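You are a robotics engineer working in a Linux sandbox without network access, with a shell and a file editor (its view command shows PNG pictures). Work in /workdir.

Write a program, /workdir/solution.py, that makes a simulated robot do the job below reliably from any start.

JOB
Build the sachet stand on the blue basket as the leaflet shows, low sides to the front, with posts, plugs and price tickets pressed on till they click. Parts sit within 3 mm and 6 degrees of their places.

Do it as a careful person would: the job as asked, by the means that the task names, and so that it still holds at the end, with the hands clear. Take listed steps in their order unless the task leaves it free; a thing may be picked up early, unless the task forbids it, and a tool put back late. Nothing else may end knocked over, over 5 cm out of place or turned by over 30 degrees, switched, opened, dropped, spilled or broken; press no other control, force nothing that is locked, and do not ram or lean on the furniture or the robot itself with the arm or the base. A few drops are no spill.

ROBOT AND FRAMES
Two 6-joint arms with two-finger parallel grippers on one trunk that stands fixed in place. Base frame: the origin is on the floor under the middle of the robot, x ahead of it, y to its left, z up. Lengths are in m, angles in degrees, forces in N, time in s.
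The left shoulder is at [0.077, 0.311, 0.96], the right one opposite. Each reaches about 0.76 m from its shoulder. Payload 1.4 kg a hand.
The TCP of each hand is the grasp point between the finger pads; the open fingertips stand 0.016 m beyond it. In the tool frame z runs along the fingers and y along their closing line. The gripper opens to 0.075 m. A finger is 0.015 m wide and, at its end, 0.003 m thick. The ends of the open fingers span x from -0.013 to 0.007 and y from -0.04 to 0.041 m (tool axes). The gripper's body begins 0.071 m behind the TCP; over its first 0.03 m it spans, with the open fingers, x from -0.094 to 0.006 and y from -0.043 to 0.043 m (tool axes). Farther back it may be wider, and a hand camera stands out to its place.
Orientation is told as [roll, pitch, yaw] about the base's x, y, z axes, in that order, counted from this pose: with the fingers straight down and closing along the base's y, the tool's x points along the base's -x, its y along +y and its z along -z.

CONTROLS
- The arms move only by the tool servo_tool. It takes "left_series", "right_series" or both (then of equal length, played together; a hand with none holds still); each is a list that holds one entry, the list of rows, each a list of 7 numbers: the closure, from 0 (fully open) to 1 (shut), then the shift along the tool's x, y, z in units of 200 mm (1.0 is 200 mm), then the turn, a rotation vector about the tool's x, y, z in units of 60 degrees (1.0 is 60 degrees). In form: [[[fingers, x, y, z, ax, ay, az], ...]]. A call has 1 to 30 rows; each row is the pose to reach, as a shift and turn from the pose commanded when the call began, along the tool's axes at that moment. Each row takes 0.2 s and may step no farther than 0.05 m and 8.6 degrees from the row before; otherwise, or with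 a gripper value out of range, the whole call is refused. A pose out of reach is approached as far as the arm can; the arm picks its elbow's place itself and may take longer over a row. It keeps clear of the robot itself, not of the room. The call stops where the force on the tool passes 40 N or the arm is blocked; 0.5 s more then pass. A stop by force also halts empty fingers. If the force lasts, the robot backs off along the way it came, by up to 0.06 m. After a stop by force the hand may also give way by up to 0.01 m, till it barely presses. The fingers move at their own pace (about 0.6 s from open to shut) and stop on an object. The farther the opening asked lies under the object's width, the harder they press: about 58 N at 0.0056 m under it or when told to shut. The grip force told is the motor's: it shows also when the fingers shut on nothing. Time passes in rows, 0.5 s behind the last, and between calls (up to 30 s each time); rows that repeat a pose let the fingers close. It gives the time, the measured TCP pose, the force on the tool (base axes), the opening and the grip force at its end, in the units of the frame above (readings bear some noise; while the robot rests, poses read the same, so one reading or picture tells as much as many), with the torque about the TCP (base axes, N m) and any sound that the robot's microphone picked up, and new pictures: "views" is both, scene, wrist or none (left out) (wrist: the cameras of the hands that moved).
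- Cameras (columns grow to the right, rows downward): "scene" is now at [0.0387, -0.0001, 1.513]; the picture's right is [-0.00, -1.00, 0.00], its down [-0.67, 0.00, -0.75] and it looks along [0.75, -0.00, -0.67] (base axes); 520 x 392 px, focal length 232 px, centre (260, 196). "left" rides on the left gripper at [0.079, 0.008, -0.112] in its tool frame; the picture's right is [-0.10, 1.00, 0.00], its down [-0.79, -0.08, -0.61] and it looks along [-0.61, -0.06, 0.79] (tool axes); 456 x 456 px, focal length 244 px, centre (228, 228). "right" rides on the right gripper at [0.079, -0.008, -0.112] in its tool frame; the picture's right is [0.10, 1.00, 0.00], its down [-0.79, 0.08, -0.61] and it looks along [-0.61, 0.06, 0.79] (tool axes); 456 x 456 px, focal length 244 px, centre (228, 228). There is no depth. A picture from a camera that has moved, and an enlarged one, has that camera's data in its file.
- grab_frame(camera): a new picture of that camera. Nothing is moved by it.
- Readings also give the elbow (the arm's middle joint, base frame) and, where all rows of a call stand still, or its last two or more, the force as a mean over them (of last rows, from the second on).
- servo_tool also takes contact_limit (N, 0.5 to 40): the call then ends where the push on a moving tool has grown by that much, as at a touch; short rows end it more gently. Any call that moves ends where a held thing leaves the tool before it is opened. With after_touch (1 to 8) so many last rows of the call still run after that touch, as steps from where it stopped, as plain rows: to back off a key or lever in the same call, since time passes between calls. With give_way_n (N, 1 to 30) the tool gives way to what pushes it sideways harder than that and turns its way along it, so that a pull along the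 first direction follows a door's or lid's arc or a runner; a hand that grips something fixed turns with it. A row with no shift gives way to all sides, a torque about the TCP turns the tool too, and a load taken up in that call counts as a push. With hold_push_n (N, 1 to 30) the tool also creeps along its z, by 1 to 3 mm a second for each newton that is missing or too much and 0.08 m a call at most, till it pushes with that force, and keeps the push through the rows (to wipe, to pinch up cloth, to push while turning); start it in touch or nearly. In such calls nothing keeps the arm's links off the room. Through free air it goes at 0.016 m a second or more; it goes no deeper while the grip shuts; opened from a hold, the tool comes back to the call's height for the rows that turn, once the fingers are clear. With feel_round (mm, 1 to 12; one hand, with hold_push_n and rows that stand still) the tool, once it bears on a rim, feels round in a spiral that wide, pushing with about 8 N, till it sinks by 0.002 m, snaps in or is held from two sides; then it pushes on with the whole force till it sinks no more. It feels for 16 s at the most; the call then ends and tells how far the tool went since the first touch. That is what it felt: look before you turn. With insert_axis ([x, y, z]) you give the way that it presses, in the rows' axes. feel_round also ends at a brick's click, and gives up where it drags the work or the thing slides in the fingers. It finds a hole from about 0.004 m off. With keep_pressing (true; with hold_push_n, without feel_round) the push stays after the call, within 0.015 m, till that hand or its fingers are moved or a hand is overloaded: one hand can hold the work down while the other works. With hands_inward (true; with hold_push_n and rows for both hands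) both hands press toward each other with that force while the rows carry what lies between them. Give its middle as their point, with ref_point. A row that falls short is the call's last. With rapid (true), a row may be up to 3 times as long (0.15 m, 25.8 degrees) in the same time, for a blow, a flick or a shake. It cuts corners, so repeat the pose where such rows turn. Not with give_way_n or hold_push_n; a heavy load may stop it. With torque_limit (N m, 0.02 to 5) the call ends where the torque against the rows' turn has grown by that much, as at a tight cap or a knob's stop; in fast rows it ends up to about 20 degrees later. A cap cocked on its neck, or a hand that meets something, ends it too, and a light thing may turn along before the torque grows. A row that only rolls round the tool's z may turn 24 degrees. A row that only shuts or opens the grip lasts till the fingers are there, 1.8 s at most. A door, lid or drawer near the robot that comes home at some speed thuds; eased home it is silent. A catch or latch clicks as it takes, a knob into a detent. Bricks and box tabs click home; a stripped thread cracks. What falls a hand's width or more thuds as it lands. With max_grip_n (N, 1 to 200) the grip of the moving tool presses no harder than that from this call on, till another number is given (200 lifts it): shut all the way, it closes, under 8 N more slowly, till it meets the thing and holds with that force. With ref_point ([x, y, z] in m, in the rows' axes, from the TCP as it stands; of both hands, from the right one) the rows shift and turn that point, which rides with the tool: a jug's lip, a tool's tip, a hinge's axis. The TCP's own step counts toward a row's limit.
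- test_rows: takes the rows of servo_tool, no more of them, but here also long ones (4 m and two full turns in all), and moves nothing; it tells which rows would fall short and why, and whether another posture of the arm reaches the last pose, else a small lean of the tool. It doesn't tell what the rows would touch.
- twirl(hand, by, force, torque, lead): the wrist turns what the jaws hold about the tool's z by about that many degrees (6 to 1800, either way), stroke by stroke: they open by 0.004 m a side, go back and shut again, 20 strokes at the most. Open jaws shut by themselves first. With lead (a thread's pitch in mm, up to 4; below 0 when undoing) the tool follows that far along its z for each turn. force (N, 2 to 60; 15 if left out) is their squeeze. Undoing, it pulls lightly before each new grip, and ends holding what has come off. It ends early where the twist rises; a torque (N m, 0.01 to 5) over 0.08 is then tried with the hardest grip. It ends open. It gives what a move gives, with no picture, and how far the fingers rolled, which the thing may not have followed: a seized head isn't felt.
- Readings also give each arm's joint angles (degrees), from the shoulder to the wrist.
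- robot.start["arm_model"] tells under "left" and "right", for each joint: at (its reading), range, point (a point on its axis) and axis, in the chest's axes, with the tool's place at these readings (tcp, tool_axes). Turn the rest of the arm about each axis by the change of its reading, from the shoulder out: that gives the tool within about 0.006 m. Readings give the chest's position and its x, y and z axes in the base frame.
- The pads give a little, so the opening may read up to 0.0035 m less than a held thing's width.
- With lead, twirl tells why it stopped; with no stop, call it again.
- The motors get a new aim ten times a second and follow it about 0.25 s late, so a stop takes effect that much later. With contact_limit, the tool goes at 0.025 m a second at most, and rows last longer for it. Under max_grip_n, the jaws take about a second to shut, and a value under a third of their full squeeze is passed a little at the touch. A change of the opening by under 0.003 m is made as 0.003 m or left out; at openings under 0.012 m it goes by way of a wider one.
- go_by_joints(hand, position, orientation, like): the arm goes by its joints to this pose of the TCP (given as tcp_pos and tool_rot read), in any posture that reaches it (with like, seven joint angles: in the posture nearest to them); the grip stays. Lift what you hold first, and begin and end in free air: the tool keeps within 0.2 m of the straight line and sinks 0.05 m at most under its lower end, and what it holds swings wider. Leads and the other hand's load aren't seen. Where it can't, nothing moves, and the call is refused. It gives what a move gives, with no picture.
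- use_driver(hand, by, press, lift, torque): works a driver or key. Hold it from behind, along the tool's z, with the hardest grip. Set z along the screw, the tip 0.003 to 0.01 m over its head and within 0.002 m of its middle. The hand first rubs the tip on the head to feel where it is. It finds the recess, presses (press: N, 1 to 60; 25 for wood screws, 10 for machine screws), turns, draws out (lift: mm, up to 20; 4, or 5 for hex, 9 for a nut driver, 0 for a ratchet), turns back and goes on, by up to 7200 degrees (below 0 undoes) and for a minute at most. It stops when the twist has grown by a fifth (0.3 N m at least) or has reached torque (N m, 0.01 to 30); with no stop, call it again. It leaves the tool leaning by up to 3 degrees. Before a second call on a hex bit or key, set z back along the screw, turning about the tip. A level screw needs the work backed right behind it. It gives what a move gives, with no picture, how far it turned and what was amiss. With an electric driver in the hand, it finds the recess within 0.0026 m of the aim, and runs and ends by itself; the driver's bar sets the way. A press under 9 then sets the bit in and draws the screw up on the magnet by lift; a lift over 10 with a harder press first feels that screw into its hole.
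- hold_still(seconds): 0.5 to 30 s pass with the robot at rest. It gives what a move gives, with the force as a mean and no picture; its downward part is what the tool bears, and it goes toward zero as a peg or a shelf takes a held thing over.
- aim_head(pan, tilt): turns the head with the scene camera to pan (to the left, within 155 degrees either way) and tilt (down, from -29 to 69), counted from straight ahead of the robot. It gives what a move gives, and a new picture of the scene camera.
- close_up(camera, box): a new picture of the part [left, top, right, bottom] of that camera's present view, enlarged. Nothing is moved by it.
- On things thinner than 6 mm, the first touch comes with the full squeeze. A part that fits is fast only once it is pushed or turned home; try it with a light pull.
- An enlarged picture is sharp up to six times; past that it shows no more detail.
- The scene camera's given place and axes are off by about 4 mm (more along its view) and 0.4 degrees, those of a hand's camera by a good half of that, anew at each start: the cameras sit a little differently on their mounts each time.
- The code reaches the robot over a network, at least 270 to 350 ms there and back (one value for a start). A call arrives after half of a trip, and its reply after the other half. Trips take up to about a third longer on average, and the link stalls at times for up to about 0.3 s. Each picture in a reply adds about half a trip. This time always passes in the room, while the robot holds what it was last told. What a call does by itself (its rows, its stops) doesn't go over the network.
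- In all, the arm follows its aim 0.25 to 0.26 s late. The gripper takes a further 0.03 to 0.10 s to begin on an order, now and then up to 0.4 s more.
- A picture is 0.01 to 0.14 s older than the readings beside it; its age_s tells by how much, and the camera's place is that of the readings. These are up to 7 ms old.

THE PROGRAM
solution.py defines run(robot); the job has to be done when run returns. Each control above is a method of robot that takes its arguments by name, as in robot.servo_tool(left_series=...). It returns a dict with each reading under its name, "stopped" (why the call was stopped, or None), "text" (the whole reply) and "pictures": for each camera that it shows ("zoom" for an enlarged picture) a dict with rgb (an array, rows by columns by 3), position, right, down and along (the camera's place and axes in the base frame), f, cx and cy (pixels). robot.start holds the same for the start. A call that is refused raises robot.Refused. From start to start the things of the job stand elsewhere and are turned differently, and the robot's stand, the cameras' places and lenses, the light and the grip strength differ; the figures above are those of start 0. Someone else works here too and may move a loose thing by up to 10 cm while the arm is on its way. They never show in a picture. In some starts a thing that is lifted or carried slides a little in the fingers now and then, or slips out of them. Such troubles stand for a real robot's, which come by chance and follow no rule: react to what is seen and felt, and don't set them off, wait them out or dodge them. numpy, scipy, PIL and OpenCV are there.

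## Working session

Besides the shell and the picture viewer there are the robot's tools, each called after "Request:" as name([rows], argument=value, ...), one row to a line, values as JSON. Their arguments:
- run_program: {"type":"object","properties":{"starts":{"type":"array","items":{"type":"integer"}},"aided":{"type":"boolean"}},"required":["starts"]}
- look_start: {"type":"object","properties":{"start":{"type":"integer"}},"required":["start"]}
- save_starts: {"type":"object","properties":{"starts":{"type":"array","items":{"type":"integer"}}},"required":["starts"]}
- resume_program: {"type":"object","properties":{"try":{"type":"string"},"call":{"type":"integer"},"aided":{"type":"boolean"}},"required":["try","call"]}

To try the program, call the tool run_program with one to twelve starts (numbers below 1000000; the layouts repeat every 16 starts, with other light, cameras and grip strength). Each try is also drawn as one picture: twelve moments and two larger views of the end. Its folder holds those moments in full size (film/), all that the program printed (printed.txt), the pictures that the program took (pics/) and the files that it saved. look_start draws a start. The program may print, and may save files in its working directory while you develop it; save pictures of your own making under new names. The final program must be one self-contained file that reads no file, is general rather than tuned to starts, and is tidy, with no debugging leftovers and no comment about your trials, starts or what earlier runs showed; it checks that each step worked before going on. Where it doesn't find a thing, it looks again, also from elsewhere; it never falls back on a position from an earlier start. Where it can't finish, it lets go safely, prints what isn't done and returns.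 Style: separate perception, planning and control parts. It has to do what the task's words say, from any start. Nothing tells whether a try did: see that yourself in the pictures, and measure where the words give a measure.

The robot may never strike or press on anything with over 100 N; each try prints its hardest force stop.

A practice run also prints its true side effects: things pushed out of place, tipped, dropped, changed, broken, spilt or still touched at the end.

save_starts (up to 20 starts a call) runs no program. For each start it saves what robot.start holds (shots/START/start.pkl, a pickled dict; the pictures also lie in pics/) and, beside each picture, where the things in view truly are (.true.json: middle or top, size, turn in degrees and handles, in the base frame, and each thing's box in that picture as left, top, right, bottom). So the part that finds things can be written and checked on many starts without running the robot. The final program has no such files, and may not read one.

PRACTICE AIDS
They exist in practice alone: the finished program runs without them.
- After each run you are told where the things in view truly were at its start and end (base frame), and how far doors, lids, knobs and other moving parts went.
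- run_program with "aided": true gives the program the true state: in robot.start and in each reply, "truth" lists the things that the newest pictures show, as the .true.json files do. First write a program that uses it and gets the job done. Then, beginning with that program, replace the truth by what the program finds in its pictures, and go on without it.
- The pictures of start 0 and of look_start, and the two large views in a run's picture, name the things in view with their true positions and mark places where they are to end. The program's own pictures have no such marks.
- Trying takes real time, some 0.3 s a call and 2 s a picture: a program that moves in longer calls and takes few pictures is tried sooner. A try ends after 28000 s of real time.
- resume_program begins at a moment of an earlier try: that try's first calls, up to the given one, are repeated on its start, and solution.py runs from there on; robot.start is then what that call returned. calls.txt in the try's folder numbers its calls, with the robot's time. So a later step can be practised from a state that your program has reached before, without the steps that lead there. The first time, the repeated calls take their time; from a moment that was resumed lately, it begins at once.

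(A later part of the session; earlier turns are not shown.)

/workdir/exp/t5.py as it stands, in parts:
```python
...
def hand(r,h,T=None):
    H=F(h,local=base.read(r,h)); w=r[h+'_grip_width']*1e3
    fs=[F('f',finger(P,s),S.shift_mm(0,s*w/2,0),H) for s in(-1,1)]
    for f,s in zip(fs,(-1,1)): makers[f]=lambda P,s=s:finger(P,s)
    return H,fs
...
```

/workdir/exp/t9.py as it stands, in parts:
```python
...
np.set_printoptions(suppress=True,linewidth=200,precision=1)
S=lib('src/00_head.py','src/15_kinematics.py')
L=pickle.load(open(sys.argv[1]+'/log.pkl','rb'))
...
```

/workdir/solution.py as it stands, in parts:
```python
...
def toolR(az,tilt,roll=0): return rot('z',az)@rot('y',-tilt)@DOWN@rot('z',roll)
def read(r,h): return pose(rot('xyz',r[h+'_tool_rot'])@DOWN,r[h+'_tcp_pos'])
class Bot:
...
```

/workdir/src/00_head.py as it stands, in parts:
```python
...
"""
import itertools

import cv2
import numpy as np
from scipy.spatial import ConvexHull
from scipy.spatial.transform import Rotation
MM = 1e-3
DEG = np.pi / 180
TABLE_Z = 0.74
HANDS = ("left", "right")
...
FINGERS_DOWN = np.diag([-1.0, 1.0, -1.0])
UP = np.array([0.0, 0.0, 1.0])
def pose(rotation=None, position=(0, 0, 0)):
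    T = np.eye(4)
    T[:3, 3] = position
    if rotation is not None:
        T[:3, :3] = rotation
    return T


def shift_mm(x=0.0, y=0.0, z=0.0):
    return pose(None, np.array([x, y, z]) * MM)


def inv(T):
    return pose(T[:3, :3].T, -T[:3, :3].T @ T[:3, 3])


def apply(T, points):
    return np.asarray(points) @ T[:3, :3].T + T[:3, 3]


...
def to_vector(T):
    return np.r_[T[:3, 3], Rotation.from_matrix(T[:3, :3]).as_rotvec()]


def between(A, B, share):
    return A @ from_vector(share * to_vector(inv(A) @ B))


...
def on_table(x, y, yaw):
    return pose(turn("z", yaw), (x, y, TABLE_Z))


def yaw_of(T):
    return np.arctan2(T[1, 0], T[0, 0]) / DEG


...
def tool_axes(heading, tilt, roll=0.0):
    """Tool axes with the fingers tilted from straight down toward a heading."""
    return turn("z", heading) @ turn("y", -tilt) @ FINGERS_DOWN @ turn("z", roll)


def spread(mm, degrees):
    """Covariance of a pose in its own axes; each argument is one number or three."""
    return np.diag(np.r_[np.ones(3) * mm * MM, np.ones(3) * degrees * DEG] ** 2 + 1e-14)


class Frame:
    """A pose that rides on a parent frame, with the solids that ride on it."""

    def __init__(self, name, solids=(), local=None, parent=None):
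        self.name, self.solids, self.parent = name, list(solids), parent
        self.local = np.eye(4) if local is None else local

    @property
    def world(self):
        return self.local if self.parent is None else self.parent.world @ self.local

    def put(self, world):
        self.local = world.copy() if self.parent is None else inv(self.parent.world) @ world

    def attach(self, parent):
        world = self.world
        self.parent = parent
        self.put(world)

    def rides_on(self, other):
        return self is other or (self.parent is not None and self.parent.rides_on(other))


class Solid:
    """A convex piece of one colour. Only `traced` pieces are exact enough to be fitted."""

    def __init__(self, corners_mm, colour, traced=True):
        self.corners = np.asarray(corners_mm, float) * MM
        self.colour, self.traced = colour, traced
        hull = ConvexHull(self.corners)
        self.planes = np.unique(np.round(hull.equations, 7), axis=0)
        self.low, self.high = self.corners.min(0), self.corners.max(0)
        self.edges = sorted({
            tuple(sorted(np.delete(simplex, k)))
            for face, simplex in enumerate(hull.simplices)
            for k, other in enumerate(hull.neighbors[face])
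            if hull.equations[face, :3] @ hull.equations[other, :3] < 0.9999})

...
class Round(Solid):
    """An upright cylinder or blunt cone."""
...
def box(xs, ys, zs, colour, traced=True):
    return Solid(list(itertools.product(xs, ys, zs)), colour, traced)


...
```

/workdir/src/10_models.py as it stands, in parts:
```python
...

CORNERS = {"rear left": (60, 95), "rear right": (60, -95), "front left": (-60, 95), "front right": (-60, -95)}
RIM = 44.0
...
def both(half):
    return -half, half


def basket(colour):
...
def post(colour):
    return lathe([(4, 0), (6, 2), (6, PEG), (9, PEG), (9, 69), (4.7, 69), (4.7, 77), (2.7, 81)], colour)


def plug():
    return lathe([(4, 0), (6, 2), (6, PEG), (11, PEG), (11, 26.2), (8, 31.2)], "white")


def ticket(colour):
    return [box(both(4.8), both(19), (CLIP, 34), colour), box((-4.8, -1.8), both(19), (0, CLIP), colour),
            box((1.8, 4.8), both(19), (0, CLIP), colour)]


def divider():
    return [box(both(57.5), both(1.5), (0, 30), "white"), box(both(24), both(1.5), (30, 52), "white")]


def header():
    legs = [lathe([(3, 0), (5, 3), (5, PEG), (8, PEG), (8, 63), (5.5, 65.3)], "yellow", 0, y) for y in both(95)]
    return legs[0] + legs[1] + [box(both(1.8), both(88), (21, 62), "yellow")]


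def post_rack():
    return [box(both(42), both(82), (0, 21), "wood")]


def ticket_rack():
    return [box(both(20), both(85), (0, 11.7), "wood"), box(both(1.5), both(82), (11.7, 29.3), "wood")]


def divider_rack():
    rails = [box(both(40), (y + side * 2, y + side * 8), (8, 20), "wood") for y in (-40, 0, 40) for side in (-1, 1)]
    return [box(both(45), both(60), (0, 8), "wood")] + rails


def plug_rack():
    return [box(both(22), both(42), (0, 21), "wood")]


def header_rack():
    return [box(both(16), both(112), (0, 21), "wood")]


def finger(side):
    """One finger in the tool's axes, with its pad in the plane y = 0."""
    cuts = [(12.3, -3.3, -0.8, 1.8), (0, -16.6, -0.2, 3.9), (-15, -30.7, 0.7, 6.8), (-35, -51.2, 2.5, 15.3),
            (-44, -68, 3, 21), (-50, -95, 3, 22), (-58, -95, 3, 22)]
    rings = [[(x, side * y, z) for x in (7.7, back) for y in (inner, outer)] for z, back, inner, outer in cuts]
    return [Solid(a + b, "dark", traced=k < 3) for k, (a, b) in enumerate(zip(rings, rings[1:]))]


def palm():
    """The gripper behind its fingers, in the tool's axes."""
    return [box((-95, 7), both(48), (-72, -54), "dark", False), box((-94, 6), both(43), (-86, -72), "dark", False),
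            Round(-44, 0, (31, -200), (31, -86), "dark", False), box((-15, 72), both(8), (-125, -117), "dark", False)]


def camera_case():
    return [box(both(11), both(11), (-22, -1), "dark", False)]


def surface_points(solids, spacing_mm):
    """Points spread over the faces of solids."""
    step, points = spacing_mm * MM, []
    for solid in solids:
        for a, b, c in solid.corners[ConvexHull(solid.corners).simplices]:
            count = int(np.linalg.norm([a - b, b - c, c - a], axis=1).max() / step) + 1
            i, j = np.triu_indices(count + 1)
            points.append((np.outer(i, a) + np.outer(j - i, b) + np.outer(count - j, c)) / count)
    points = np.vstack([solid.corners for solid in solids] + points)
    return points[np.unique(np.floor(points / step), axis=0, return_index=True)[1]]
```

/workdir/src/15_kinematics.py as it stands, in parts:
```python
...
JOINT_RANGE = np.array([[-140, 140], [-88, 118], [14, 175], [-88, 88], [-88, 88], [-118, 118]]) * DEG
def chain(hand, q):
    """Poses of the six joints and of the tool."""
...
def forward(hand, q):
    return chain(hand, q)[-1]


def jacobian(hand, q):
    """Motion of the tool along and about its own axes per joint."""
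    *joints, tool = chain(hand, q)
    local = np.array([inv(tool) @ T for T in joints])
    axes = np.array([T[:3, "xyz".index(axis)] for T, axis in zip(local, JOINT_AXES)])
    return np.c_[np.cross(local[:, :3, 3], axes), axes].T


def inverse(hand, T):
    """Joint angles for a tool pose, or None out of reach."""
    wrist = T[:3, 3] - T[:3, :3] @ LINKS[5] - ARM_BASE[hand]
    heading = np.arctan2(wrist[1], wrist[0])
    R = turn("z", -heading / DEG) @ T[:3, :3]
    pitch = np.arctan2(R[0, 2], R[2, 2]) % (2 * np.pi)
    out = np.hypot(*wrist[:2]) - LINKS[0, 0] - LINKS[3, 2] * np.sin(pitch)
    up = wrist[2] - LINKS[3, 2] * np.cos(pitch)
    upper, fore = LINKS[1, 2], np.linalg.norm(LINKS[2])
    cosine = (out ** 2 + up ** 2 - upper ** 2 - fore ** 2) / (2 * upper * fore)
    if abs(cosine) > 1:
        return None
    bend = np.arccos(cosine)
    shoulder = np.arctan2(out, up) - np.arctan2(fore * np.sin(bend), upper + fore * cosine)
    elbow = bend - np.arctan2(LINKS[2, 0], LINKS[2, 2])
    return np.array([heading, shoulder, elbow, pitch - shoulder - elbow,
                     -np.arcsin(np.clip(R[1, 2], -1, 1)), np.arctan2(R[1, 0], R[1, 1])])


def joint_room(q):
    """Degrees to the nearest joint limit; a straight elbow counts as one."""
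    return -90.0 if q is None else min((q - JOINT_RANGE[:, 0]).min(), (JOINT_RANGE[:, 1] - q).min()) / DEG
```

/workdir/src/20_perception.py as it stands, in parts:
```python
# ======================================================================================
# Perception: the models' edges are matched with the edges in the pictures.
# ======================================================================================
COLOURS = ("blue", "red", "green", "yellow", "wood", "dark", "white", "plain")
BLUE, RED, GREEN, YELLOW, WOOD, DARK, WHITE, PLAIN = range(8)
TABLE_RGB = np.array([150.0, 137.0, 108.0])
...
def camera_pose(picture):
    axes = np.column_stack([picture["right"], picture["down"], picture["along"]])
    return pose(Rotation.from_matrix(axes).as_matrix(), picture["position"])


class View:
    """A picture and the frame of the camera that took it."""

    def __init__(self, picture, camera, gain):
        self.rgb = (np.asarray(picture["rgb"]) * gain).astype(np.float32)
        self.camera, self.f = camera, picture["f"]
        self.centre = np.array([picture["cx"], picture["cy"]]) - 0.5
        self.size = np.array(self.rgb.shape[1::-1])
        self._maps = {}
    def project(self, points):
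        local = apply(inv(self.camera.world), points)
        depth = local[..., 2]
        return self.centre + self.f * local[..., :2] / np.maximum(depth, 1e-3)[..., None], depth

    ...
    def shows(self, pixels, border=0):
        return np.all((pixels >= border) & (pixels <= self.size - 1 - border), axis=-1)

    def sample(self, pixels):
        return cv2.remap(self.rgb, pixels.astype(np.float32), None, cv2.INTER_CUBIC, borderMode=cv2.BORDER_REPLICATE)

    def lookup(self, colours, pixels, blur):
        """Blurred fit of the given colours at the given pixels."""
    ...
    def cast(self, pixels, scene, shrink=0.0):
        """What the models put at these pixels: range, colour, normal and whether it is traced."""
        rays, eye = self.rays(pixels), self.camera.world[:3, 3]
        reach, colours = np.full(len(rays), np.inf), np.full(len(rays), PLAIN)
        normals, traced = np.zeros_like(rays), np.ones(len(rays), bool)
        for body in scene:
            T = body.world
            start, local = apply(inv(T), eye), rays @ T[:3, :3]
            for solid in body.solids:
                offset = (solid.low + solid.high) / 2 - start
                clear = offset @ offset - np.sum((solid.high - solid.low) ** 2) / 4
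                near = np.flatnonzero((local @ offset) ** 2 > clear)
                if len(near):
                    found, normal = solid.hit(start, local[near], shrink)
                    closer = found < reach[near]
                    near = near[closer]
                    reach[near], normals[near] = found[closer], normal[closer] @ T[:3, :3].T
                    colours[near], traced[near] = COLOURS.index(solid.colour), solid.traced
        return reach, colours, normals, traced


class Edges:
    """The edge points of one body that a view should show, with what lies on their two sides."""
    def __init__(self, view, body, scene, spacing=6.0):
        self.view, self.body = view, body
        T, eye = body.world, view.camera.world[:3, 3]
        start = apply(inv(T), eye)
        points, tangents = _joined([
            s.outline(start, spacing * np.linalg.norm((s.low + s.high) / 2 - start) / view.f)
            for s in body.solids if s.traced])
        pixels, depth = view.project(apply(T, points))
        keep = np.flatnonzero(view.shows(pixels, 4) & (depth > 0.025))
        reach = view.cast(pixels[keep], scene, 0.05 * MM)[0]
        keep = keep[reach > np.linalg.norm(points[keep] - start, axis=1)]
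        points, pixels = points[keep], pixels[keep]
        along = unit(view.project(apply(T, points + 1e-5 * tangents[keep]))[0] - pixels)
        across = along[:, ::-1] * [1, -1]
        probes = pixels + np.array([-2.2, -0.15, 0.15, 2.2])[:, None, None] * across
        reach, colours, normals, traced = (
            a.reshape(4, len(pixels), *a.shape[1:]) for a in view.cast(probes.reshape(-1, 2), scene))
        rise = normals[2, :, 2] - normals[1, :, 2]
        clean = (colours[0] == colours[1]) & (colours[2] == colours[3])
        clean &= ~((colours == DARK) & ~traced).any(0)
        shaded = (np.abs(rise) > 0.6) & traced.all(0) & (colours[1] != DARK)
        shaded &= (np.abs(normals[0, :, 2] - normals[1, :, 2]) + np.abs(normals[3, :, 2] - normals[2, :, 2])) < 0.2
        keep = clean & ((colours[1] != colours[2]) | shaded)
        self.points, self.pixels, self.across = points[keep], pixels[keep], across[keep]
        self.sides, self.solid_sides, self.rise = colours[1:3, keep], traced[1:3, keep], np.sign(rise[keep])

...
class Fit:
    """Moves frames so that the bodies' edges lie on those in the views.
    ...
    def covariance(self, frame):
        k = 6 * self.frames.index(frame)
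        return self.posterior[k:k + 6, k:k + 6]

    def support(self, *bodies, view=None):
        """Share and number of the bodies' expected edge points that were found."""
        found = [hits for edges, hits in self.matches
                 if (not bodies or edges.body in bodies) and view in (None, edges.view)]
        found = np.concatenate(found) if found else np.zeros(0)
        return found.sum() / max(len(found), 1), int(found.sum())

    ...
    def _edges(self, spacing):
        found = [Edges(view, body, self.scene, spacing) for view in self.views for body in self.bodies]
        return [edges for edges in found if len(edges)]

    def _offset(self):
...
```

View /workdir/pics/m.png

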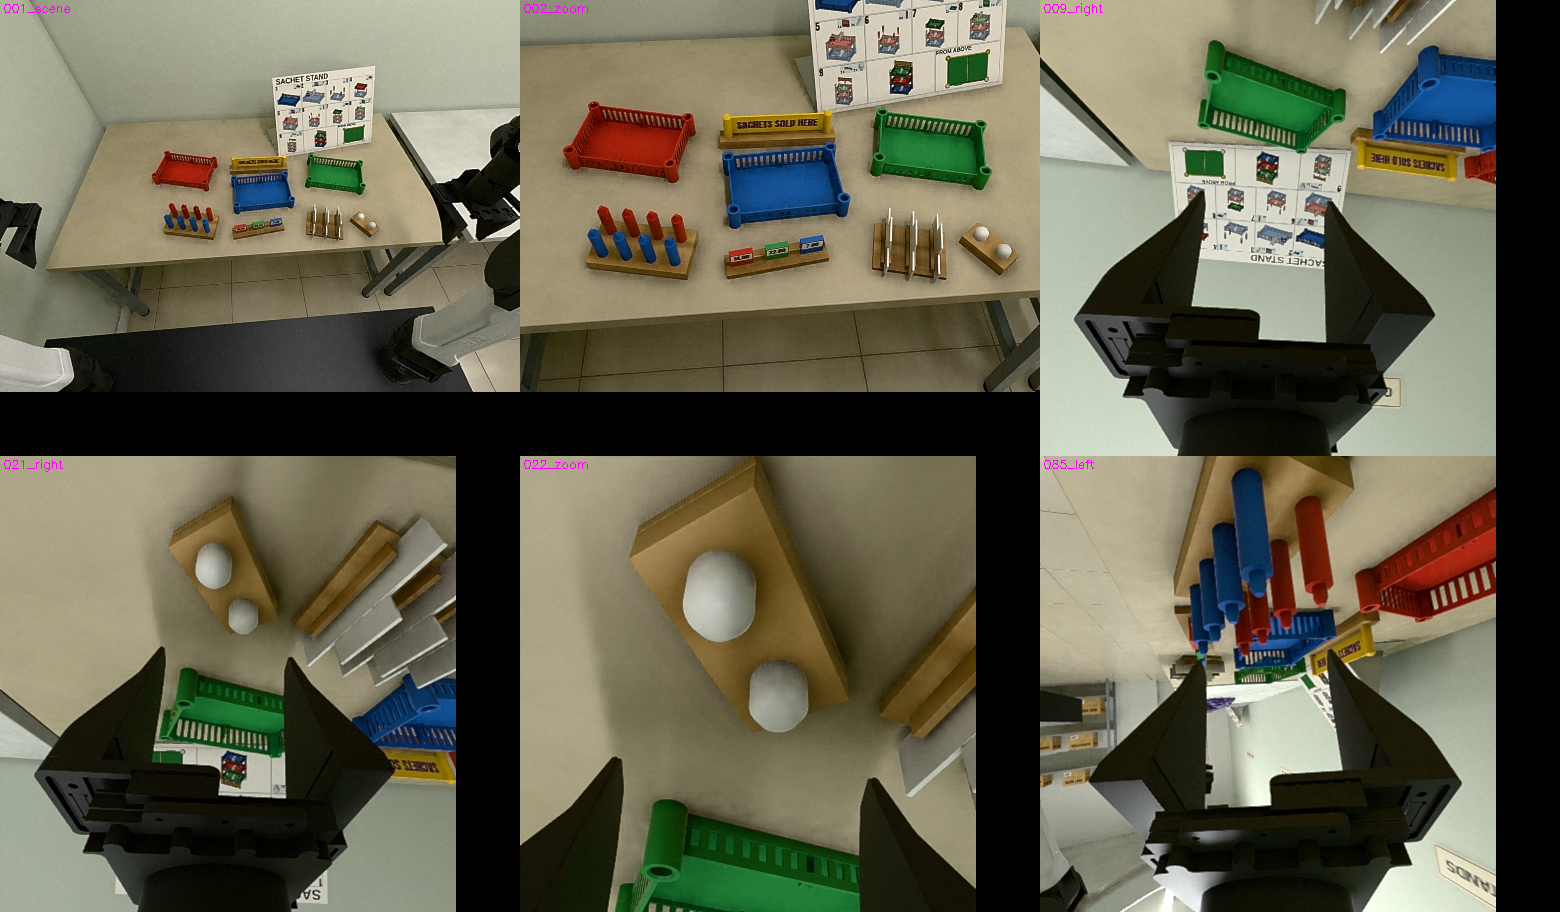

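```bash
cd /workdir && python3 - <<'E'
s=open('src/10_models.py').read()
s=s.replace('''def surface_points(''','''def forearm():
    """The forearm in the axes of the elbow."""
    return [Round(-60, 0, (34, 0), (34, 280), "dark", False)]


def wrist():
    return [box(both(45), both(40), (-30, 105), "dark", False)]


def surface_points(''')
s+='''class Thing(Frame):
    """A part or a rack. `doubt` is the covariance of its pose on what carries it."""

    def __init__(self, kind, solids, parent=None, at=(0, 0, 0)):
        self.kind, self.colour = kind, solids[0].colour
        super().__init__(kind if self.colour == "wood" else f"{self.colour} {kind}", solids, shift_mm(*at), parent)
        self.doubt = spread(0.1, 0.1)


class Bench:
    """The kit on the table: three baskets and five racks with their parts."""

    def __init__(self):
        self.baskets = {colour: Thing("basket", basket(colour)) for colour in TIERS}
        self.stand = self.baskets["blue"]
        racks = [Thing("header rack", header_rack()), Thing("post rack", post_rack()),
                 Thing("ticket rack", ticket_rack()), Thing("divider rack", divider_rack()),
                 Thing("plug rack", plug_rack())]
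        self.things = [*self.baskets.values(), *racks, Thing("header", header(), racks[0], (0, 0, 8))]
        self.things += [Thing("post", post(colour), racks[1], (x, y, 8))
                        for x, colour in ((-22, "blue"), (22, "red")) for y in (-60, -20, 20, 60)]
        self.things += [Thing("ticket", ticket(colour), racks[2], (0, y, 12))
                        for y, colour in ((-58, "blue"), (0, "green"), (58, "red"))]
        self.things += [Thing("divider", divider(), racks[3], (0, y, 8)) for y in (-40, 0, 40)]
        self.things += [Thing("plug", plug(), racks[4], (0, y, 8)) for y in both(22)]

    def loose(self):
        return [thing for thing in self.things if thing.parent is None]

    def group(self, *frames):
        return [thing for thing in self.things if any(thing.rides_on(frame) for frame in frames)]


'''
s=s.replace('CORNERS = {','TIERS = ("blue", "red", "green")\nCORNERS = {')
open('src/10_models.py','w').write(s)
s=open('src/00_head.py').read()
s=s.replace('''    def put(self, world):''','''    @property
    def root(self):
        return self if self.parent is None else self.parent.root

    @cached_property
    def corners(self):
        return np.vstack([solid.corners for solid in self.solids])

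    @cached_property
    def ball(self):
        """Centre and radius of a ball round the solids."""
        centre = (self.corners.min(0) + self.corners.max(0)) / 2
        return centre, np.linalg.norm(self.corners - centre, axis=1).max()

    @cached_property
    def skin(self):
        return surface_points(self.solids, 4)

    def put(self, world):''')
s=s.replace('import itertools\n','import itertools\nfrom functools import cached_property\n').replace('import ConvexHull','import ConvexHull, cKDTree')
open('src/00_head.py','w').write(s)
s=open('src/20_perception.py').read()
s=s.replace('''            start, local = apply(inv(T), eye), rays @ T[:3, :3]
            for solid in body.solids:
                offset = (solid.low + solid.high) / 2 - start
                clear = offset @ offset - np.sum((solid.high - solid.low) ** 2) / 4
                near = np.flatnonzero((local @ offset) ** 2 > clear)
                if len(near):''','''            start, local = (eye - T[:3, 3]) @ T[:3, :3], rays @ T[:3, :3]
            if not len(passing(start, local, *body.ball)):
                continue
            for solid in body.solids:
                near = passing(start, local, *solid.ball)
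                if len(near):''')
s=s.replace('''class View:''','''def passing(eye, rays, centre, radius):
    """Indices of the rays that pass through a ball."""
    offset = centre - eye
    clear = offset @ offset - radius ** 2
    return np.flatnonzero(rays @ offset > (np.sqrt(clear) if clear > 0 else -np.inf))


class View:''')
s=s.replace('''            s.outline(start, spacing * np.linalg.norm((s.low + s.high) / 2 - start) / view.f)
            for s in body.solids if s.traced])''','''            s.outline(start, spacing * np.linalg.norm(s.ball[0] - start) / view.f) for s in body.solids if s.traced])''')
s=s.replace('''    def sample(self, pixels):''','''    def share_shown(self, body):
        pixels, depth = self.project(apply(body.world, body.skin[::7]))
        return np.mean(self.shows(pixels) & (depth > 0.02))

    def sample(self, pixels):''')
s=s.replace('''        found = [Edges(view, body, self.scene, spacing) for view in self.views for body in self.bodies]
''','''        found = [Edges(view, body, self.scene, spacing)
                 for view in self.views for body in self.bodies if view.share_shown(body)]
''')
open('src/20_perception.py','w').write(s)
s=open('src/00_head.py').read()
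s=s.replace('''        self.low, self.high = self.corners.min(0), self.corners.max(0)
''','''        self.ball = ball_round(self.corners)
''')
s=s.replace('''        """Centre and radius of a ball round the solids."""
        centre = (self.corners.min(0) + self.corners.max(0)) / 2
        return centre, np.linalg.norm(self.corners - centre, axis=1).max()
''','''        return ball_round(self.corners)
''')
s=s.replace('''class Frame:''','''def ball_round(points):
    centre = (points.min(0) + points.max(0)) / 2
    return centre, np.linalg.norm(points - centre, axis=1).max()


class Frame:''')
open('src/00_head.py','w').write(s)
s=open('src/15_kinematics.py').read()
s=s.replace('''    """Joint angles for a tool pose, or None out of reach."""''','''    """Joint angles for a tool pose; out of reach, those of the straight arm."""''')
s=s.replace('''    cosine = (out ** 2 + up ** 2 - upper ** 2 - fore ** 2) / (2 * upper * fore)
    if abs(cosine) > 1:
        return None
''','''    cosine = np.clip((out ** 2 + up ** 2 - upper ** 2 - fore ** 2) / (2 * upper * fore), -1, 1)
''')
s=s.replace("return -90.0 if q is None else min(","return min(")
open('src/15_kinematics.py','w').write(s)
E
cat > src/25_eyes.py <<'E'
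def likely_places(view, thing, bodies, known):
    """Poses on the table at which a thing's colours fit the view, the best first."""
    grid = np.mgrid[0.34:0.96:0.01, -0.62:0.62:0.01].reshape(2, -1).T
    grid = np.c_[grid, np.full(len(grid), TABLE_Z + 12 * MM)]
    pixels = view.project(grid)[0]
    amount = view.lookup(COLOURS.index(thing.colour), pixels, 8) * view.shows(pixels)
    amount *= np.isinf(view.cast(pixels, known)[0])
    shifts = np.c_[np.mgrid[-48:49:4, -60:61:4].reshape(2, -1).T * MM, np.zeros(25 * 31)]
    yaws = range(-90, 90, 12) if thing.kind == "plug rack" else range(-50, 51, 10)
    found = []
    while amount.max() > 0.2 and len(found) < 10 * len(yaws):
        seed = grid[amount.argmax()]
        amount[np.linalg.norm(grid - seed, axis=1) < 0.07] = 0
        moves = view.project(seed + shifts)[0] - view.project(seed)[0]
        for yaw in yaws:
            thing.put(on_table(*seed[:2], yaw))
            outline = view.project(np.vstack([apply(body.world, body.corners) for body in bodies]))[0]
            (left, top), (right, bottom) = outline.min(0) - 6, outline.max(0) + 6
            window = np.mgrid[left:right:34j, top:bottom:22j].reshape(2, -1).T
            colours = view.cast(window, bodies)[1]
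            overlaps = [np.zeros(len(moves))]
            for colour in np.unique(colours[colours < WHITE]):
                seen = view.lookup(colour, window + moves[:, None], 1)
                shared = seen @ (colours == colour)
                overlaps.append(shared / (seen.sum(1) + np.sum(colours == colour) - shared))
            score = np.mean(overlaps, axis=0)
            found.append((score.max(), *(seed + shifts[score.argmax()])[:2], yaw))
    return [on_table(*place[1:]) for place in sorted(found, reverse=True)[:4]]


def white_balance(picture, camera, scene):
    """Gains that give the bare table in a picture its known colour."""
    view = View(picture, camera, 1.0)
    grid = np.mgrid[0.42:0.8:0.01, -0.5:0.5:0.01].reshape(2, -1).T
    pixels, depth = view.project(np.c_[grid, np.full(len(grid), TABLE_Z)])
    pixels = pixels[view.shows(pixels) & (depth > 0.05)]
    rgb = view.sample(pixels[None, np.isinf(view.cast(pixels, scene)[0])])[0]
    rgb = rgb[np.argsort(rgb.min(1))[int(0.45 * len(rgb)):int(0.9 * len(rgb))]]
    gain = TABLE_RGB / np.median(rgb, axis=0)
    return gain / np.sqrt(gain.mean())


def read_pose(reply, side):
    rotation = Rotation.from_euler("xyz", reply[side + "_tool_rot"], degrees=True).as_matrix()
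    return pose(rotation @ FINGERS_DOWN, reply[side + "_tcp_pos"])


class Hand(Frame):
    """Where a hand truly is: its readings, corrected by a Kalman filter that learns from pictures.

    The filter's state holds an offset and a slope for each joint, the sag of the three joints
    that bear the arm, and shifts of the base and of the tool.
    """

    SIGMA = np.r_[np.full(6, 2.5 * DEG), np.full(6, 0.012), np.full(3, 1.5 * DEG), np.array([8, 8, 2, 1, 1, 1]) * MM]
    WANDER = np.array([0.2, 0.25, 0.3, 0.4, 0.4, 0.4]) * DEG
    MIDDLE = np.array([0, 40, 80, 20, 0, 0]) * DEG

    def __init__(self, side, reply):
        super().__init__(side, palm())
        self.side = side
        mount = inv(read_pose(reply, side)) @ camera_pose(reply["pictures"][side])
        self.camera = Frame("camera", camera_case(), mount, self)
        self.fingers = [Frame("finger", finger(k), parent=self) for k in both(1)]
        self.links = [Frame("forearm", forearm()), Frame("wrist", wrist())]
        self.bodies = [self, self.camera, *self.fingers, *self.links]
        self.grip = Frame("grip", parent=self)
        self.state, self.covariance = np.zeros(len(self.SIGMA)), np.diag(self.SIGMA ** 2)
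        self.gain = np.ones(3)
        self.feel(reply)
        self.seen_at = self.q

    def feel(self, reply):
        self.q = inverse(self.side, read_pose(reply, self.side))
        self.width = reply[self.side + "_grip_width"]
        self._place()

    def pose_at(self, q):
        T = forward(self.side, q + self._terms(q) @ self.state[:15])
        return pose(None, self.state[15:18]) @ T @ pose(None, self.state[18:])

    def joints_for(self, T):
        """The readings at which the hand truly has this pose."""
        true = inverse(self.side, pose(None, -self.state[15:18]) @ T @ pose(None, -self.state[18:]))
        return true - self._terms(true - self.state[:6]) @ self.state[:15]

    def doubt(self):
        """Covariance of the present pose; it grows with the way gone since the last look."""
        way = np.linalg.norm(self.q - self.seen_at) / (40 * DEG)
        self.covariance[:6, :6] += np.diag(self.WANDER ** 2) * np.clip(way, 0.1, 1.0)
        self.seen_at = self.q
        return self._effect() @ self.covariance @ self._effect().T

    def learn(self, left_over):
        """Takes in the pose to which a fit has moved this frame, with its covariance."""
        effect = self._effect()
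        before = effect @ self.covariance @ effect.T
        gain = self.covariance @ effect.T @ np.linalg.inv(before)
        for _ in range(3):
            self.state += gain @ to_vector(inv(self.pose_at(self.q)) @ self.local)
        self.covariance -= gain @ (before - left_over) @ gain.T
        self._place()

    def _terms(self, q):
        levers = np.sin(np.cumsum(q[1:4])) * [0.26, 0.25, 0.2]
        return np.c_[np.eye(6), np.diag(q - self.MIDDLE), np.eye(6)[:, 1:4] * np.cumsum(levers[::-1])[::-1]]

    def _effect(self):
        shifts = np.r_[np.c_[self.pose_at(self.q)[:3, :3].T, np.eye(3)], np.zeros((3, 6))]
        return np.c_[jacobian(self.side, self.q) @ self._terms(self.q), shifts]

    def _place(self):
        self.local = self.pose_at(self.q)
        for link, T in zip(self.links, chain(self.side, self.q + self.state[:6])[2:4]):
            link.local = T
        for jaw, k in zip(self.fingers, both(1)):
            jaw.local = pose(None, (0, k * self.width / 2, 0))


class Eyes:
    """Takes the pictures and keeps the bench and the hands in agreement with them."""

    HEAD_AIMS = ((-5, 52), (-22, 55), (12, 49))
    SETTLING = spread([1.0, 1.0, 0.05], [0.03, 0.03, 0.5])

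    def __init__(self, robot, bench, hands):
        self.robot, self.bench, self.hands = robot, bench, hands
        self.head = Frame("head")
        self.camera = Frame("scene camera", parent=self.head)
        self.camera_doubt = spread([4, 4, 7], 0.5)
        self.whole, self.gain = None, None
        self.missing = set(bench.loose())

    def arms(self):
        return [body for hand in self.hands for body in hand.bodies]

    def known(self):
        return [thing for thing in self.bench.things if thing.root not in self.missing]

    def scene(self):
        return self.known() + self.arms()

    def aim(self, pan, tilt):
        self.whole = self.robot.aim_head(pan=pan, tilt=tilt)["pictures"]["scene"]
        self.head.local = camera_pose(self.whole)
        self.gain = white_balance(self.whole, self.camera, self.arms())

    def scene_view(self, point, zoom):
        picture = self._close_up("scene", View(self.whole, self.camera, 1.0), point, zoom)
        self.head.local = camera_pose(picture)
        return View(picture, self.camera, self.gain)

    def hand_view(self, hand, whole=None, point=None, zoom=None):
        if whole is None:
            picture = self._taken(self.robot.grab_frame(camera=hand.side))[hand.side]
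        else:
            picture = self._close_up(hand.side, whole, point, zoom)
        return View(picture, hand.camera, hand.gain)

    def _close_up(self, camera, whole, point, zoom):
        half = whole.size / zoom / 2
        centre = np.clip(whole.project(np.asarray(point))[0], half, whole.size - half)
        window = np.round(np.r_[centre - half, centre + half]).astype(int).tolist()
        return self._taken(self.robot.close_up(camera=camera, box=window))["zoom"]

    def _taken(self, reply):
        for hand in self.hands:
            if hand.side + "_tcp_pos" in reply:
                hand.feel(reply)
        return reply["pictures"]

    def survey(self):
        """Finds all loose things with the head's camera, turning the head for those it misses."""
        self.missing = set(self.bench.loose())
        for pan, tilt in self.HEAD_AIMS:
            self.aim(pan, tilt)
            overview, views = self.scene_view((0.62, 0.009 * pan, TABLE_Z), 410 / self.whole["f"]), []
            for thing in self.bench.loose():
                if thing in self.missing and self._find(thing, overview, views):
                    self.missing.remove(thing)
            found = [thing for thing in self.bench.loose() if thing not in self.missing]
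            loose = {thing: spread([5, 5, 0], [0, 0, 2]) for thing in found}
            fit = Fit(views, self.known(), self.scene(), {self.camera: self.camera_doubt, **loose}).run(False)
            self.camera_doubt = spread(0.5, 0.05)
            for thing in found:
                thing.doubt = self.SETTLING
            if not self.missing:
                break
        if (pan, tilt) != self.HEAD_AIMS[0]:
            self.aim(*self.HEAD_AIMS[0])

    def _find(self, thing, overview, views):
        bodies = self.bench.group(thing)
        for place in likely_places(overview, thing, bodies, self.scene()):
            thing.put(place)
            if not any(view.share_shown(thing) == 1 for view in views):
                views.append(self.scene_view(place[:3, 3], 4))
            view = max(views, key=lambda v: v.share_shown(thing))
            fit = Fit([view], bodies, bodies + self.scene(), {thing: spread([6, 6, 4], [0.3, 0.3, 6])}).run()
            if fit.support()[0] > 0.65:
                eye, seen = self.camera.world[:3, 3], thing.world[:3, 3]
                thing.put(on_table(*(eye + (seen - eye) * (eye[2] - TABLE_Z) / (eye[2] - seen[2]))[:2],
                                   yaw_of(thing.world)))
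                return True
        return False

    def meet(self, hand):
        """First look through a hand's camera: its colours, its mount and the hand's true pose."""
        picture = self._taken(self.robot.grab_frame(camera=hand.side))[hand.side]
        hand.gain = white_balance(picture, hand.camera, self.scene())
        view = View(picture, hand.camera, hand.gain)
        Fit([view], hand.fingers, hand.bodies, {hand.camera: spread([2, 2, 3], 0.25)}).run()
        doubt = hand.doubt()
        for _ in range(3):
            fit = Fit([view], self.known(), self.scene(), {hand: doubt}).run()
            if fit.support()[0] > 0.65:
                hand.learn(fit.covariance(hand) + spread(1, 0.2))
                return True
        return False

    def look(self, hand, views, slack=None, search=True):
        """Fits a hand, the loose things in view and, within `slack`, what the hand holds."""
        shown = [thing for thing in self.known() if any(view.share_shown(thing) for view in views)]
        roots = [thing for thing in self.bench.loose() if any(body.root is thing for body in shown)]
        loose = {hand: hand.doubt(), **{thing: thing.doubt + self.SETTLING for thing in roots}}
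        if slack is not None:
            loose[hand.grip] = slack
        fit = Fit(views, shown, self.scene(), loose).run(search)
        hand.learn(fit.covariance(hand))
        for thing in roots:
            thing.doubt = fit.covariance(thing)
        return fit


E
cat > src/40_control.py <<'E'
# ======================================================================================
# Control
# ======================================================================================

class Arm:
    """Moves one soft arm. All aims are joint readings; the commands lead them by the joints' play."""

    STIFFNESS = np.array([80.0, 80.0, 80.0, 10.0, 10.0, 10.0])
    PLAY = np.array([0.33, 1.1, 0.75, 0.7, 0.65, 0.8]) * DEG
    WIDEST = 75 * MM

    def __init__(self, robot, hand):
        self.robot, self.hand, self.side = robot, hand, hand.side
        self.command = forward(self.side, hand.q)
        self.play, self.bias, self.going = self.PLAY.copy(), np.zeros(6), np.zeros(6)
        self.closure = 0.0
        self.sounds = []

    def send(self, commands, **options):
        """Plays joint commands, one a row; returns whether all of them ran."""
        for first in range(0, len(commands), 30):
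            poses = [forward(self.side, np.clip(q, *JOINT_RANGE.T)) for q in commands[first:first + 30]]
            scale = np.repeat([0.2, 60 * DEG], 3)
            rows = [[self.closure, *(to_vector(inv(self.command) @ T) / scale).tolist()] for T in poses]
            reply = self._heard(self.robot.servo_tool(**{self.side + "_series": [rows]}, **options))
            self.command = read_pose(reply, self.side) if reply["stopped"] else poses[-1]
            if reply["stopped"]:
                return False
        return True

    def glide(self, commands, pace, rest=1, **options):
        """Leads the command through joint positions at `pace` mm a row, easing into the last."""
        route = np.array([inverse(self.side, self.command), *commands])
        dense = np.vstack([route[:1]] + [np.linspace(a, b, 9)[1:] for a, b in zip(route, route[1:])])
        poses = [forward(self.side, q) for q in dense]
        steps = np.array([to_vector(inv(A) @ B) for A, B in zip(poses, poses[1:])])
        lengths = np.maximum(np.linalg.norm(steps[:, :3], axis=1), 0.3 * np.linalg.norm(steps[:, 3:], axis=1))
        way = np.r_[0, np.cumsum(lengths + 1e-9)] / (pace * MM)
        strides = np.r_[0.5, np.ones(max(int(way[-1]), 0)), 0.5, 0.15, np.zeros(rest)]
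        at = np.cumsum(strides) / strides.sum() * way[-1]
        return self.send(np.column_stack([np.interp(at, way, joint) for joint in dense.T]), **options)

    def follow(self, route, pace, free=True):
        """Moves through joint readings. In `free` air the miss at the end refines the leads."""
        commands, q, before = [], self.hand.q, self.going
        for goal in route:
            self.going = np.where(np.abs(goal - q) > 0.04 * DEG, np.sign(goal - q), self.going)
            lead = self.bias + self.play * self.going
            commands += [q + lead, goal + lead]
            q = goal
        short = np.abs(q - self.hand.q).max() < 15 * DEG
        done = self.glide(commands, pace)
        if done and free:
            miss = np.clip(q - self.hand.q, -DEG, DEG)
            turned = short * (before * self.going < 0)
            self.play = np.clip(self.play + turned * miss * self.going / 2, 0.4 * self.PLAY, 1.8 * self.PLAY)
            self.bias = lead + miss - self.play * self.going
        return done

    def line(self, T, pace=10, free=True):
        """Moves the hand straight to a true pose."""
        start = self.hand.world
        count = 1 + int(np.linalg.norm(T[:3, 3] - start[:3, 3]) / (12 * MM))
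        route = [self.hand.joints_for(between(start, T, k / count)) for k in range(1, count + 1)]
        return self.follow(route, pace, free)

    def settle(self, T, onward=-UP):
        """Comes to rest at a true pose with each joint's play taken up for a stroke `onward`."""
        goal = self.hand.joints_for(T)
        stroke = self.hand.joints_for(pose(None, 3 * MM * onward) @ T) - goal
        for _ in range(4):
            miss = to_vector(inv(T) @ self.hand.world)
            ready = np.all((self.going * stroke > 0) | (np.abs(stroke) < 0.05 * DEG))
            if ready and np.linalg.norm(miss[:3]) < 0.35 * MM and np.linalg.norm(miss[3:]) < 0.25 * DEG:
                break
            self.follow([goal - stroke - 0.15 * DEG * np.sign(stroke), goal], 12)

    def bear(self, T, force, point):
        """Pushes with a force through a point, on something that keeps the hand at the true pose T."""
        q = self.hand.joints_for(T)
        push = T[:3, :3].T @ force
        torque = jacobian(self.side, q).T @ np.r_[push, np.cross(apply(inv(T), point), push)]
        return self.glide([q + self.bias + self.play * self.going + torque / self.STIFFNESS], 15)

    def relax(self):
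        """Takes all load off the hand where it stands."""
        self.going = np.zeros(6)
        self.glide([self.hand.q + self.bias], 35, rest=0)

    def fingers(self, width, **options):
        self.closure = float(np.clip(1 - width / self.WIDEST, 0, 1))
        self.send([inverse(self.side, self.command)] * 2, **options)

    def anchor(self):
        """Sets the command anew, so that it is known exactly; only in free air."""
        T = forward(self.side, self.hand.q)
        angles = Rotation.from_matrix(T[:3, :3] @ FINGERS_DOWN).as_euler("xyz", degrees=True)
        self._heard(self.robot.go_by_joints(hand=self.side, position=T[:3, 3].tolist(), orientation=angles.tolist()))
        self.command, self.bias, self.going = T, np.zeros(6), np.zeros(6)

    def _heard(self, reply):
        self.hand.feel(reply)
        self.force = np.array(reply[self.side + "_force"])
        return reply


E
cat > build.py <<'E'
"""build.py [extra files]: concatenates src/*.py (+ dev hooks + extras) into solution.py; 'final' = src only"""
import glob,sys
a=sys.argv[1:]
s=''.join(open(f).read() for f in sorted(glob.glob('/workdir/src/*.py'))).rstrip()+'\n'
if a!=['final']:
    for f in a+['/workdir/dev.py']: s+='\n\n'+open(f).read()
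open('/workdir/solution.py','w').write(s); print(len(s.splitlines()),'lines')
E
cat > dev.py <<'E'
# ---- development hooks ----
import pickle as _pk, time as _tm, traceback as _tb, os as _os
np.set_printoptions(suppress=True, precision=2, linewidth=200)
_D = dict(call=0, pic=0, log=[], n=0, truth=[])
class _Rec:
    def __init__(s, robot): s._r = robot; s.start = robot.start; s.Refused = robot.Refused
    def __getattr__(s, name):
        def f(**kw):
            r = getattr(s._r, name)(**kw); _D['call'] += 1
            if r.get('pictures'): _D['pic'] += 1
            if r.get('truth'): _D['truth'] = r['truth']
            _D['log'].append((name, kw, {**r, 'pictures': {k: {**p, 'rgb': None} for k, p in r.get('pictures', {}).items()}}))
            _D['last'] = r
            extra = [l for l in r['text'].split('\n') if any(w in l for w in ('sound', 'click', 'thud', 'heard', 'short', 'left the', 'reach'))]
            if r['stopped'] or extra: print('   !! call', _D['call'], r['stopped'] or '', extra)
            return r
        return f
def _overlay(fit, view, k=1.5):
    im = (255 * (np.clip(view.rgb, 0, 255)[:, :, ::-1] / 255) ** 0.8).astype(np.uint8)
    im = cv2.resize(im, None, fx=k, fy=k, interpolation=cv2.INTER_CUBIC)
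    for e, h in fit.matches:
        if e.view is view:
            uv = (view.project(apply(e.body.world, e.points))[0] + 0.5) * k - 0.5
            for q, ok in zip(uv, h): cv2.circle(im, (int(q[0] * 16), int(q[1] * 16)), 16, (255, 255, 0) if ok else (255, 0, 255), -1, cv2.LINE_AA, 4)
    return im
_run0 = Fit.run
def _run(s, *a, **k):
    t = _tm.process_time(); _run0(s, *a, **k); _D['n'] += 1
    if not s.views: return s
    ims = [_overlay(s, v) for v in s.views]; H = max(i.shape[0] for i in ims)
    cv2.imwrite('fit%03d.jpg' % _D['n'], np.hstack([np.pad(i, ((0, H - i.shape[0]), (0, 4), (0, 0))) for i in ims]))
    out = []
    for f, a0 in zip(s.frames, s.anchors):
        v = to_vector(inv(a0) @ f.local); b = [x for x in s.bodies if x.rides_on(f)]
        sh, n = s.support(*b) if b else (0, 0)
        if isinstance(f, Thing): out.append('%s %.2f/%d %.1f' % (f.name[:6], sh, n, np.linalg.norm(v[:3]) * 1e3))
        else: out.append('%s %s%s' % (f.name, np.round(v[:3] * 1e3, 1), np.round(v[3:] / DEG, 1)) + (' %.2f/%d' % (sh, n) if n and not isinstance(f, Hand) else ''))
    print('   fit%03d c%d p%d %.1fs %.2f/%d |' % (_D['n'], _D['call'], _D['pic'], _tm.process_time() - t, *s.support()), ' | '.join(out))
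    return s
Fit.run = _run
_job = run
def run(robot):
    t = _tm.time()
    try: _job(_Rec(robot))
    except Exception: print(_tb.format_exc())
    _pk.dump((dict(robot.start), _D['log']), open('log.pkl', 'wb'))
    print('calls', _D['call'], 'pics', _D['pic'], 'real %.0f s' % (_tm.time() - t), 'cpu %.0f' % _tm.process_time(), ' ' * 2500)
E
cat > exp/e4.py <<'E'
def run(robot):
    bench=Bench(); hands=[Hand(s,robot.start) for s in HANDS]; arms=[Arm(robot,h) for h in hands]
    eyes=Eyes(robot,bench,hands)
    for a,k in zip(arms,(1,-1)):
        a.follow([inverse(a.side,pose(tool_axes(0,15),(0.29,k*0.45,1.0)))],35); a.anchor()
    eyes.survey()
    print([ (t.name,np.round(t.world[:2,3],3),round(yaw_of(t.world),1)) for t in bench.loose()],[t.name for t in eyes.missing])
    for a,k in zip(arms,(1,-1)):
        h=a.hand
        a.follow([h.joints_for(pose(tool_axes(-k*15,15),(0.42,k*0.22-0.03,0.93)))],35)
        print(eyes.meet(h),h.gain)
        def rep(tag,T):
            m=to_vector(inv(T)@h.world); print(tag,T[:3,:3]@m[:3]*1e3,m[3:]/DEG,'play',a.play/DEG,'bias',a.bias/DEG,_D['call'])
        for T in (pose(tool_axes(-k*20,40),(0.55,k*0.1,0.89)),pose(tool_axes(0,45),(0.58,k*0.25,0.88))):
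            a.follow([h.joints_for(T)],35); rep('far',T)
            eyes.look(h,[eyes.hand_view(h)]); rep('seen',T)
            a.settle(T); rep('settled',T)
            for d in (6,16):
                T2=shift_mm(0,0,-d)@T; a.line(T2,5,False); rep('down',T2)
            a.relax(); rep('relax',T2)
            a.line(T,5); rep('up',T)
        a.follow([inverse(a.side,pose(tool_axes(0,15),(0.29,k*0.45,1.0)))],35)
E
./py build.py exp/e4.py
```

```text
1127 lines
```

Request:
run_program(starts=[0,3,5,10])

```text
start 0: the program ran to its end; ended at 148 s after 56 calls; force stops 0; side effects: none; picture: runs/007_start0/film.png
truly, at the start (base frame, m): blue basket middle [0.635, -0.045, 0.762], turned -97.0 degrees; red basket middle [0.733, 0.218, 0.762], turned -117.0 degrees; basket divider middle [0.526, -0.256, 0.774], turned -94.0 degrees; green basket middle [0.692, -0.35, 0.762], turned -92.0 degrees; basket divider middle [0.523, -0.296, 0.774], turned -94.0 degrees; header sign middle [0.769, -0.043, 0.781], turned -90.0 degrees; blue price ticket middle [0.491, -0.106, 0.769], turned -96.0 degrees; blue post middle [0.488, 0.304, 0.788], turned -87.0 degrees; blue post middle [0.49, 0.264, 0.788], turned -87.0 degrees; blue post middle [0.492, 0.224, 0.788], turned -87.0 degrees; blue post middle [0.494, 0.184, 0.788], turned -87.0 degrees; red price ticket middle [0.503, 0.01, 0.769], turned -96.0 degrees; red post middle [0.532, 0.306, 0.788], turned -87.0 degrees; red post middle [0.534, 0.266, 0.788], turned -87.0 degrees; red post middle [0.536, 0.226, 0.788], turned -87.0 degrees; red post middle [0.538, 0.186, 0.788], turned -87.0 degrees
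truly, at the end (base frame, m): blue basket middle [0.635, -0.045, 0.762], turned -97.0 degrees; basket divider middle [0.529, -0.216, 0.774], turned -94.0 degrees; red basket middle [0.733, 0.218, 0.762], turned -117.0 degrees; basket divider middle [0.526, -0.256, 0.774], turned -94.0 degrees; green basket middle [0.692, -0.35, 0.762], turned -92.0 degrees; basket divider middle [0.523, -0.296, 0.774], turned -94.0 degrees; header sign middle [0.769, -0.043, 0.781], turned -90.0 degrees; blue price ticket middle [0.491, -0.106, 0.769], turned -96.0 degrees; blue post middle [0.488, 0.304, 0.788], turned -87.0 degrees; blue post middle [0.49, 0.264, 0.788], turned -87.0 degrees; blue post middle [0.492, 0.224, 0.788], turned -87.0 degrees; blue post middle [0.494, 0.184, 0.788], turned -87.0 degrees; red price ticket middle [0.503, 0.01, 0.769], turned -96.0 degrees; red post middle [0.532, 0.306, 0.788], turned -87.0 degrees; red post middle [0.534, 0.266, 0.788], turned -87.0 degrees; red post middle [0.536, 0.226, 0.788], turned -87.0 degrees

start 3: the program ran to its end; ended at 151 s after 56 calls; force stops 0; side effects: none; picture: runs/007_start3/film.png
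truly, at the start (base frame, m): blue basket middle [0.593, -0.05, 0.762], turned -83.0 degrees; basket divider middle [0.479, -0.209, 0.774], turned -89.0 degrees; red basket middle [0.685, 0.211, 0.762], turned -81.0 degrees; basket divider middle [0.48, -0.249, 0.774], turned -89.0 degrees; green basket middle [0.651, -0.351, 0.762], turned -84.0 degrees; basket divider middle [0.48, -0.289, 0.774], turned -89.0 degrees; header sign middle [0.759, -0.108, 0.781], turned -84.0 degrees; blue price ticket middle [0.466, -0.133, 0.769], turned -89.0 degrees; blue post middle [0.435, 0.239, 0.788], turned -66.0 degrees; blue post middle [0.451, 0.203, 0.788], turned -66.0 degrees; blue post middle [0.468, 0.166, 0.788], turned -66.0 degrees; blue post middle [0.484, 0.13, 0.788], turned -66.0 degrees; red price ticket middle [0.463, -0.017, 0.769], turned -89.0 degrees; red post middle [0.476, 0.257, 0.788], turned -66.0 degrees; red post middle [0.492, 0.221, 0.788], turned -66.0 degrees; red post middle [0.508, 0.184, 0.788], turned -66.0 degrees
truly, at the end (base frame, m): blue basket middle [0.593, -0.05, 0.762], turned -83.0 degrees; basket divider middle [0.479, -0.209, 0.774], turned -89.0 degrees; red basket middle [0.685, 0.211, 0.762], turned -81.0 degrees; basket divider middle [0.48, -0.249, 0.774], turned -89.0 degrees; green basket middle [0.651, -0.351, 0.762], turned -84.0 degrees; basket divider middle [0.48, -0.289, 0.774], turned -89.0 degrees; header sign middle [0.759, -0.108, 0.781], turned -84.0 degrees; blue price ticket middle [0.466, -0.133, 0.769], turned -89.0 degrees; blue post middle [0.435, 0.239, 0.788], turned -66.0 degrees; blue post middle [0.451, 0.203, 0.788], turned -66.0 degrees; blue post middle [0.468, 0.166, 0.788], turned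 -66.0 degrees; blue post middle [0.484, 0.13, 0.788], turned -66.0 degrees; red price ticket middle [0.463, -0.017, 0.769], turned -89.0 degrees; red post middle [0.476, 0.257, 0.788], turned -66.0 degrees; red post middle [0.492, 0.221, 0.788], turned -66.0 degrees; red post middle [0.508, 0.184, 0.788], turned -66.0 degrees

start 5: the program ran to its end; ended at 149 s after 57 calls; force stops 0; side effects: none; picture: runs/007_start5/film.png
truly, at the start (base frame, m): blue basket middle [0.607, -0.054, 0.762], turned -83.0 degrees; basket divider middle [0.507, -0.229, 0.774], turned -95.0 degrees; red basket middle [0.704, 0.257, 0.762], turned -76.0 degrees; basket divider middle [0.503, -0.269, 0.774], turned -95.0 degrees; green basket middle [0.671, -0.335, 0.762], turned -79.0 degrees; basket divider middle [0.499, -0.309, 0.774], turned -95.0 degrees; header sign middle [0.745, -0.036, 0.781], turned -83.0 degrees; blue price ticket middle [0.459, -0.139, 0.769], turned -93.0 degrees; blue post middle [0.447, 0.284, 0.788], turned -97.0 degrees; blue post middle [0.442, 0.244, 0.788], turned -97.0 degrees; blue post middle [0.437, 0.205, 0.788], turned -97.0 degrees; blue post middle [0.433, 0.165, 0.788], turned -97.0 degrees; red price ticket middle [0.466, -0.023, 0.769], turned -93.0 degrees; red post middle [0.49, 0.279, 0.788], turned -97.0 degrees; red post middle [0.476, 0.16, 0.788], turned -97.0 degrees; green price ticket middle [0.463, -0.081, 0.769], turned -93.0 degrees
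truly, at the end (base frame, m): blue basket middle [0.607, -0.054, 0.762], turned -83.0 degrees; basket divider middle [0.507, -0.229, 0.774], turned -95.0 degrees; red basket middle [0.704, 0.257, 0.762], turned -76.0 degrees; basket divider middle [0.503, -0.269, 0.774], turned -95.0 degrees; green basket middle [0.671, -0.335, 0.762], turned -79.0 degrees; basket divider middle [0.499, -0.309, 0.774], turned -95.0 degrees; header sign middle [0.745, -0.036, 0.781], turned -83.0 degrees; blue price ticket middle [0.459, -0.139, 0.769], turned -93.0 degrees; blue post middle [0.447, 0.284, 0.788], turned -97.0 degrees; blue post middle [0.442, 0.244, 0.788], turned -97.0 degrees; blue post middle [0.437, 0.205, 0.788], turned -97.0 degrees; blue post middle [0.433, 0.165, 0.788], turned -97.0 degrees; red price ticket middle [0.466, -0.023, 0.769], turned -93.0 degrees; red post middle [0.49, 0.279, 0.788], turned -97.0 degrees; red post middle [0.486, 0.239, 0.788], turned -97.0 degrees; red post middle [0.481, 0.2, 0.788], turned -97.0 degrees

start 10: the program ran to its end; ended at 147 s after 56 calls; force stops 0; side effects: none; picture: runs/007_start10/film.png
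truly, at the start (base frame, m): blue basket middle [0.62, -0.071, 0.762], turned -89.0 degrees; basket divider middle [0.467, -0.243, 0.774], turned -92.0 degrees; red basket middle [0.682, 0.211, 0.762], turned -106.0 degrees; basket divider middle [0.465, -0.283, 0.774], turned -92.0 degrees; green basket middle [0.646, -0.35, 0.762], turned -93.0 degrees; basket divider middle [0.464, -0.323, 0.774], turned -92.0 degrees; header sign middle [0.789, -0.093, 0.781], turned -61.0 degrees; blue price ticket middle [0.46, -0.087, 0.769], turned -93.0 degrees; blue post middle [0.491, 0.224, 0.788], turned -99.0 degrees; blue post middle [0.484, 0.185, 0.788], turned -99.0 degrees; blue post middle [0.478, 0.145, 0.788], turned -99.0 degrees; blue post middle [0.472, 0.106, 0.788], turned -99.0 degrees; red price ticket middle [0.467, 0.029, 0.769], turned -93.0 degrees; red post middle [0.534, 0.217, 0.788], turned -99.0 degrees; red post middle [0.528, 0.178, 0.788], turned -99.0 degrees; red post middle [0.522, 0.138, 0.788], turned -99.0 degrees
truly, at the end (base frame, m): blue basket middle [0.62, -0.071, 0.762], turned -89.0 degrees; basket divider middle [0.467, -0.243, 0.774], turned -92.0 degrees; red basket middle [0.682, 0.211, 0.762], turned -106.0 degrees; basket divider middle [0.465, -0.283, 0.774], turned -92.0 degrees; green basket middle [0.646, -0.35, 0.762], turned -93.0 degrees; basket divider middle [0.464, -0.323, 0.774], turned -92.0 degrees; header sign middle [0.789, -0.093, 0.781], turned -61.0 degrees; blue price ticket middle [0.46, -0.087, 0.769], turned -93.0 degrees; blue post middle [0.491, 0.224, 0.788], turned -99.0 degrees; blue post middle [0.484, 0.185, 0.788], turned -99.0 degrees; blue post middle [0.478, 0.145, 0.788], turned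 -99.0 degrees; blue post middle [0.472, 0.106, 0.788], turned -99.0 degrees; red price ticket middle [0.467, 0.029, 0.769], turned -93.0 degrees; red post middle [0.534, 0.217, 0.788], turned -99.0 degrees; red post middle [0.528, 0.178, 0.788], turned -99.0 degrees; red post middle [0.522, 0.138, 0.788], turned -99.0 degrees
```

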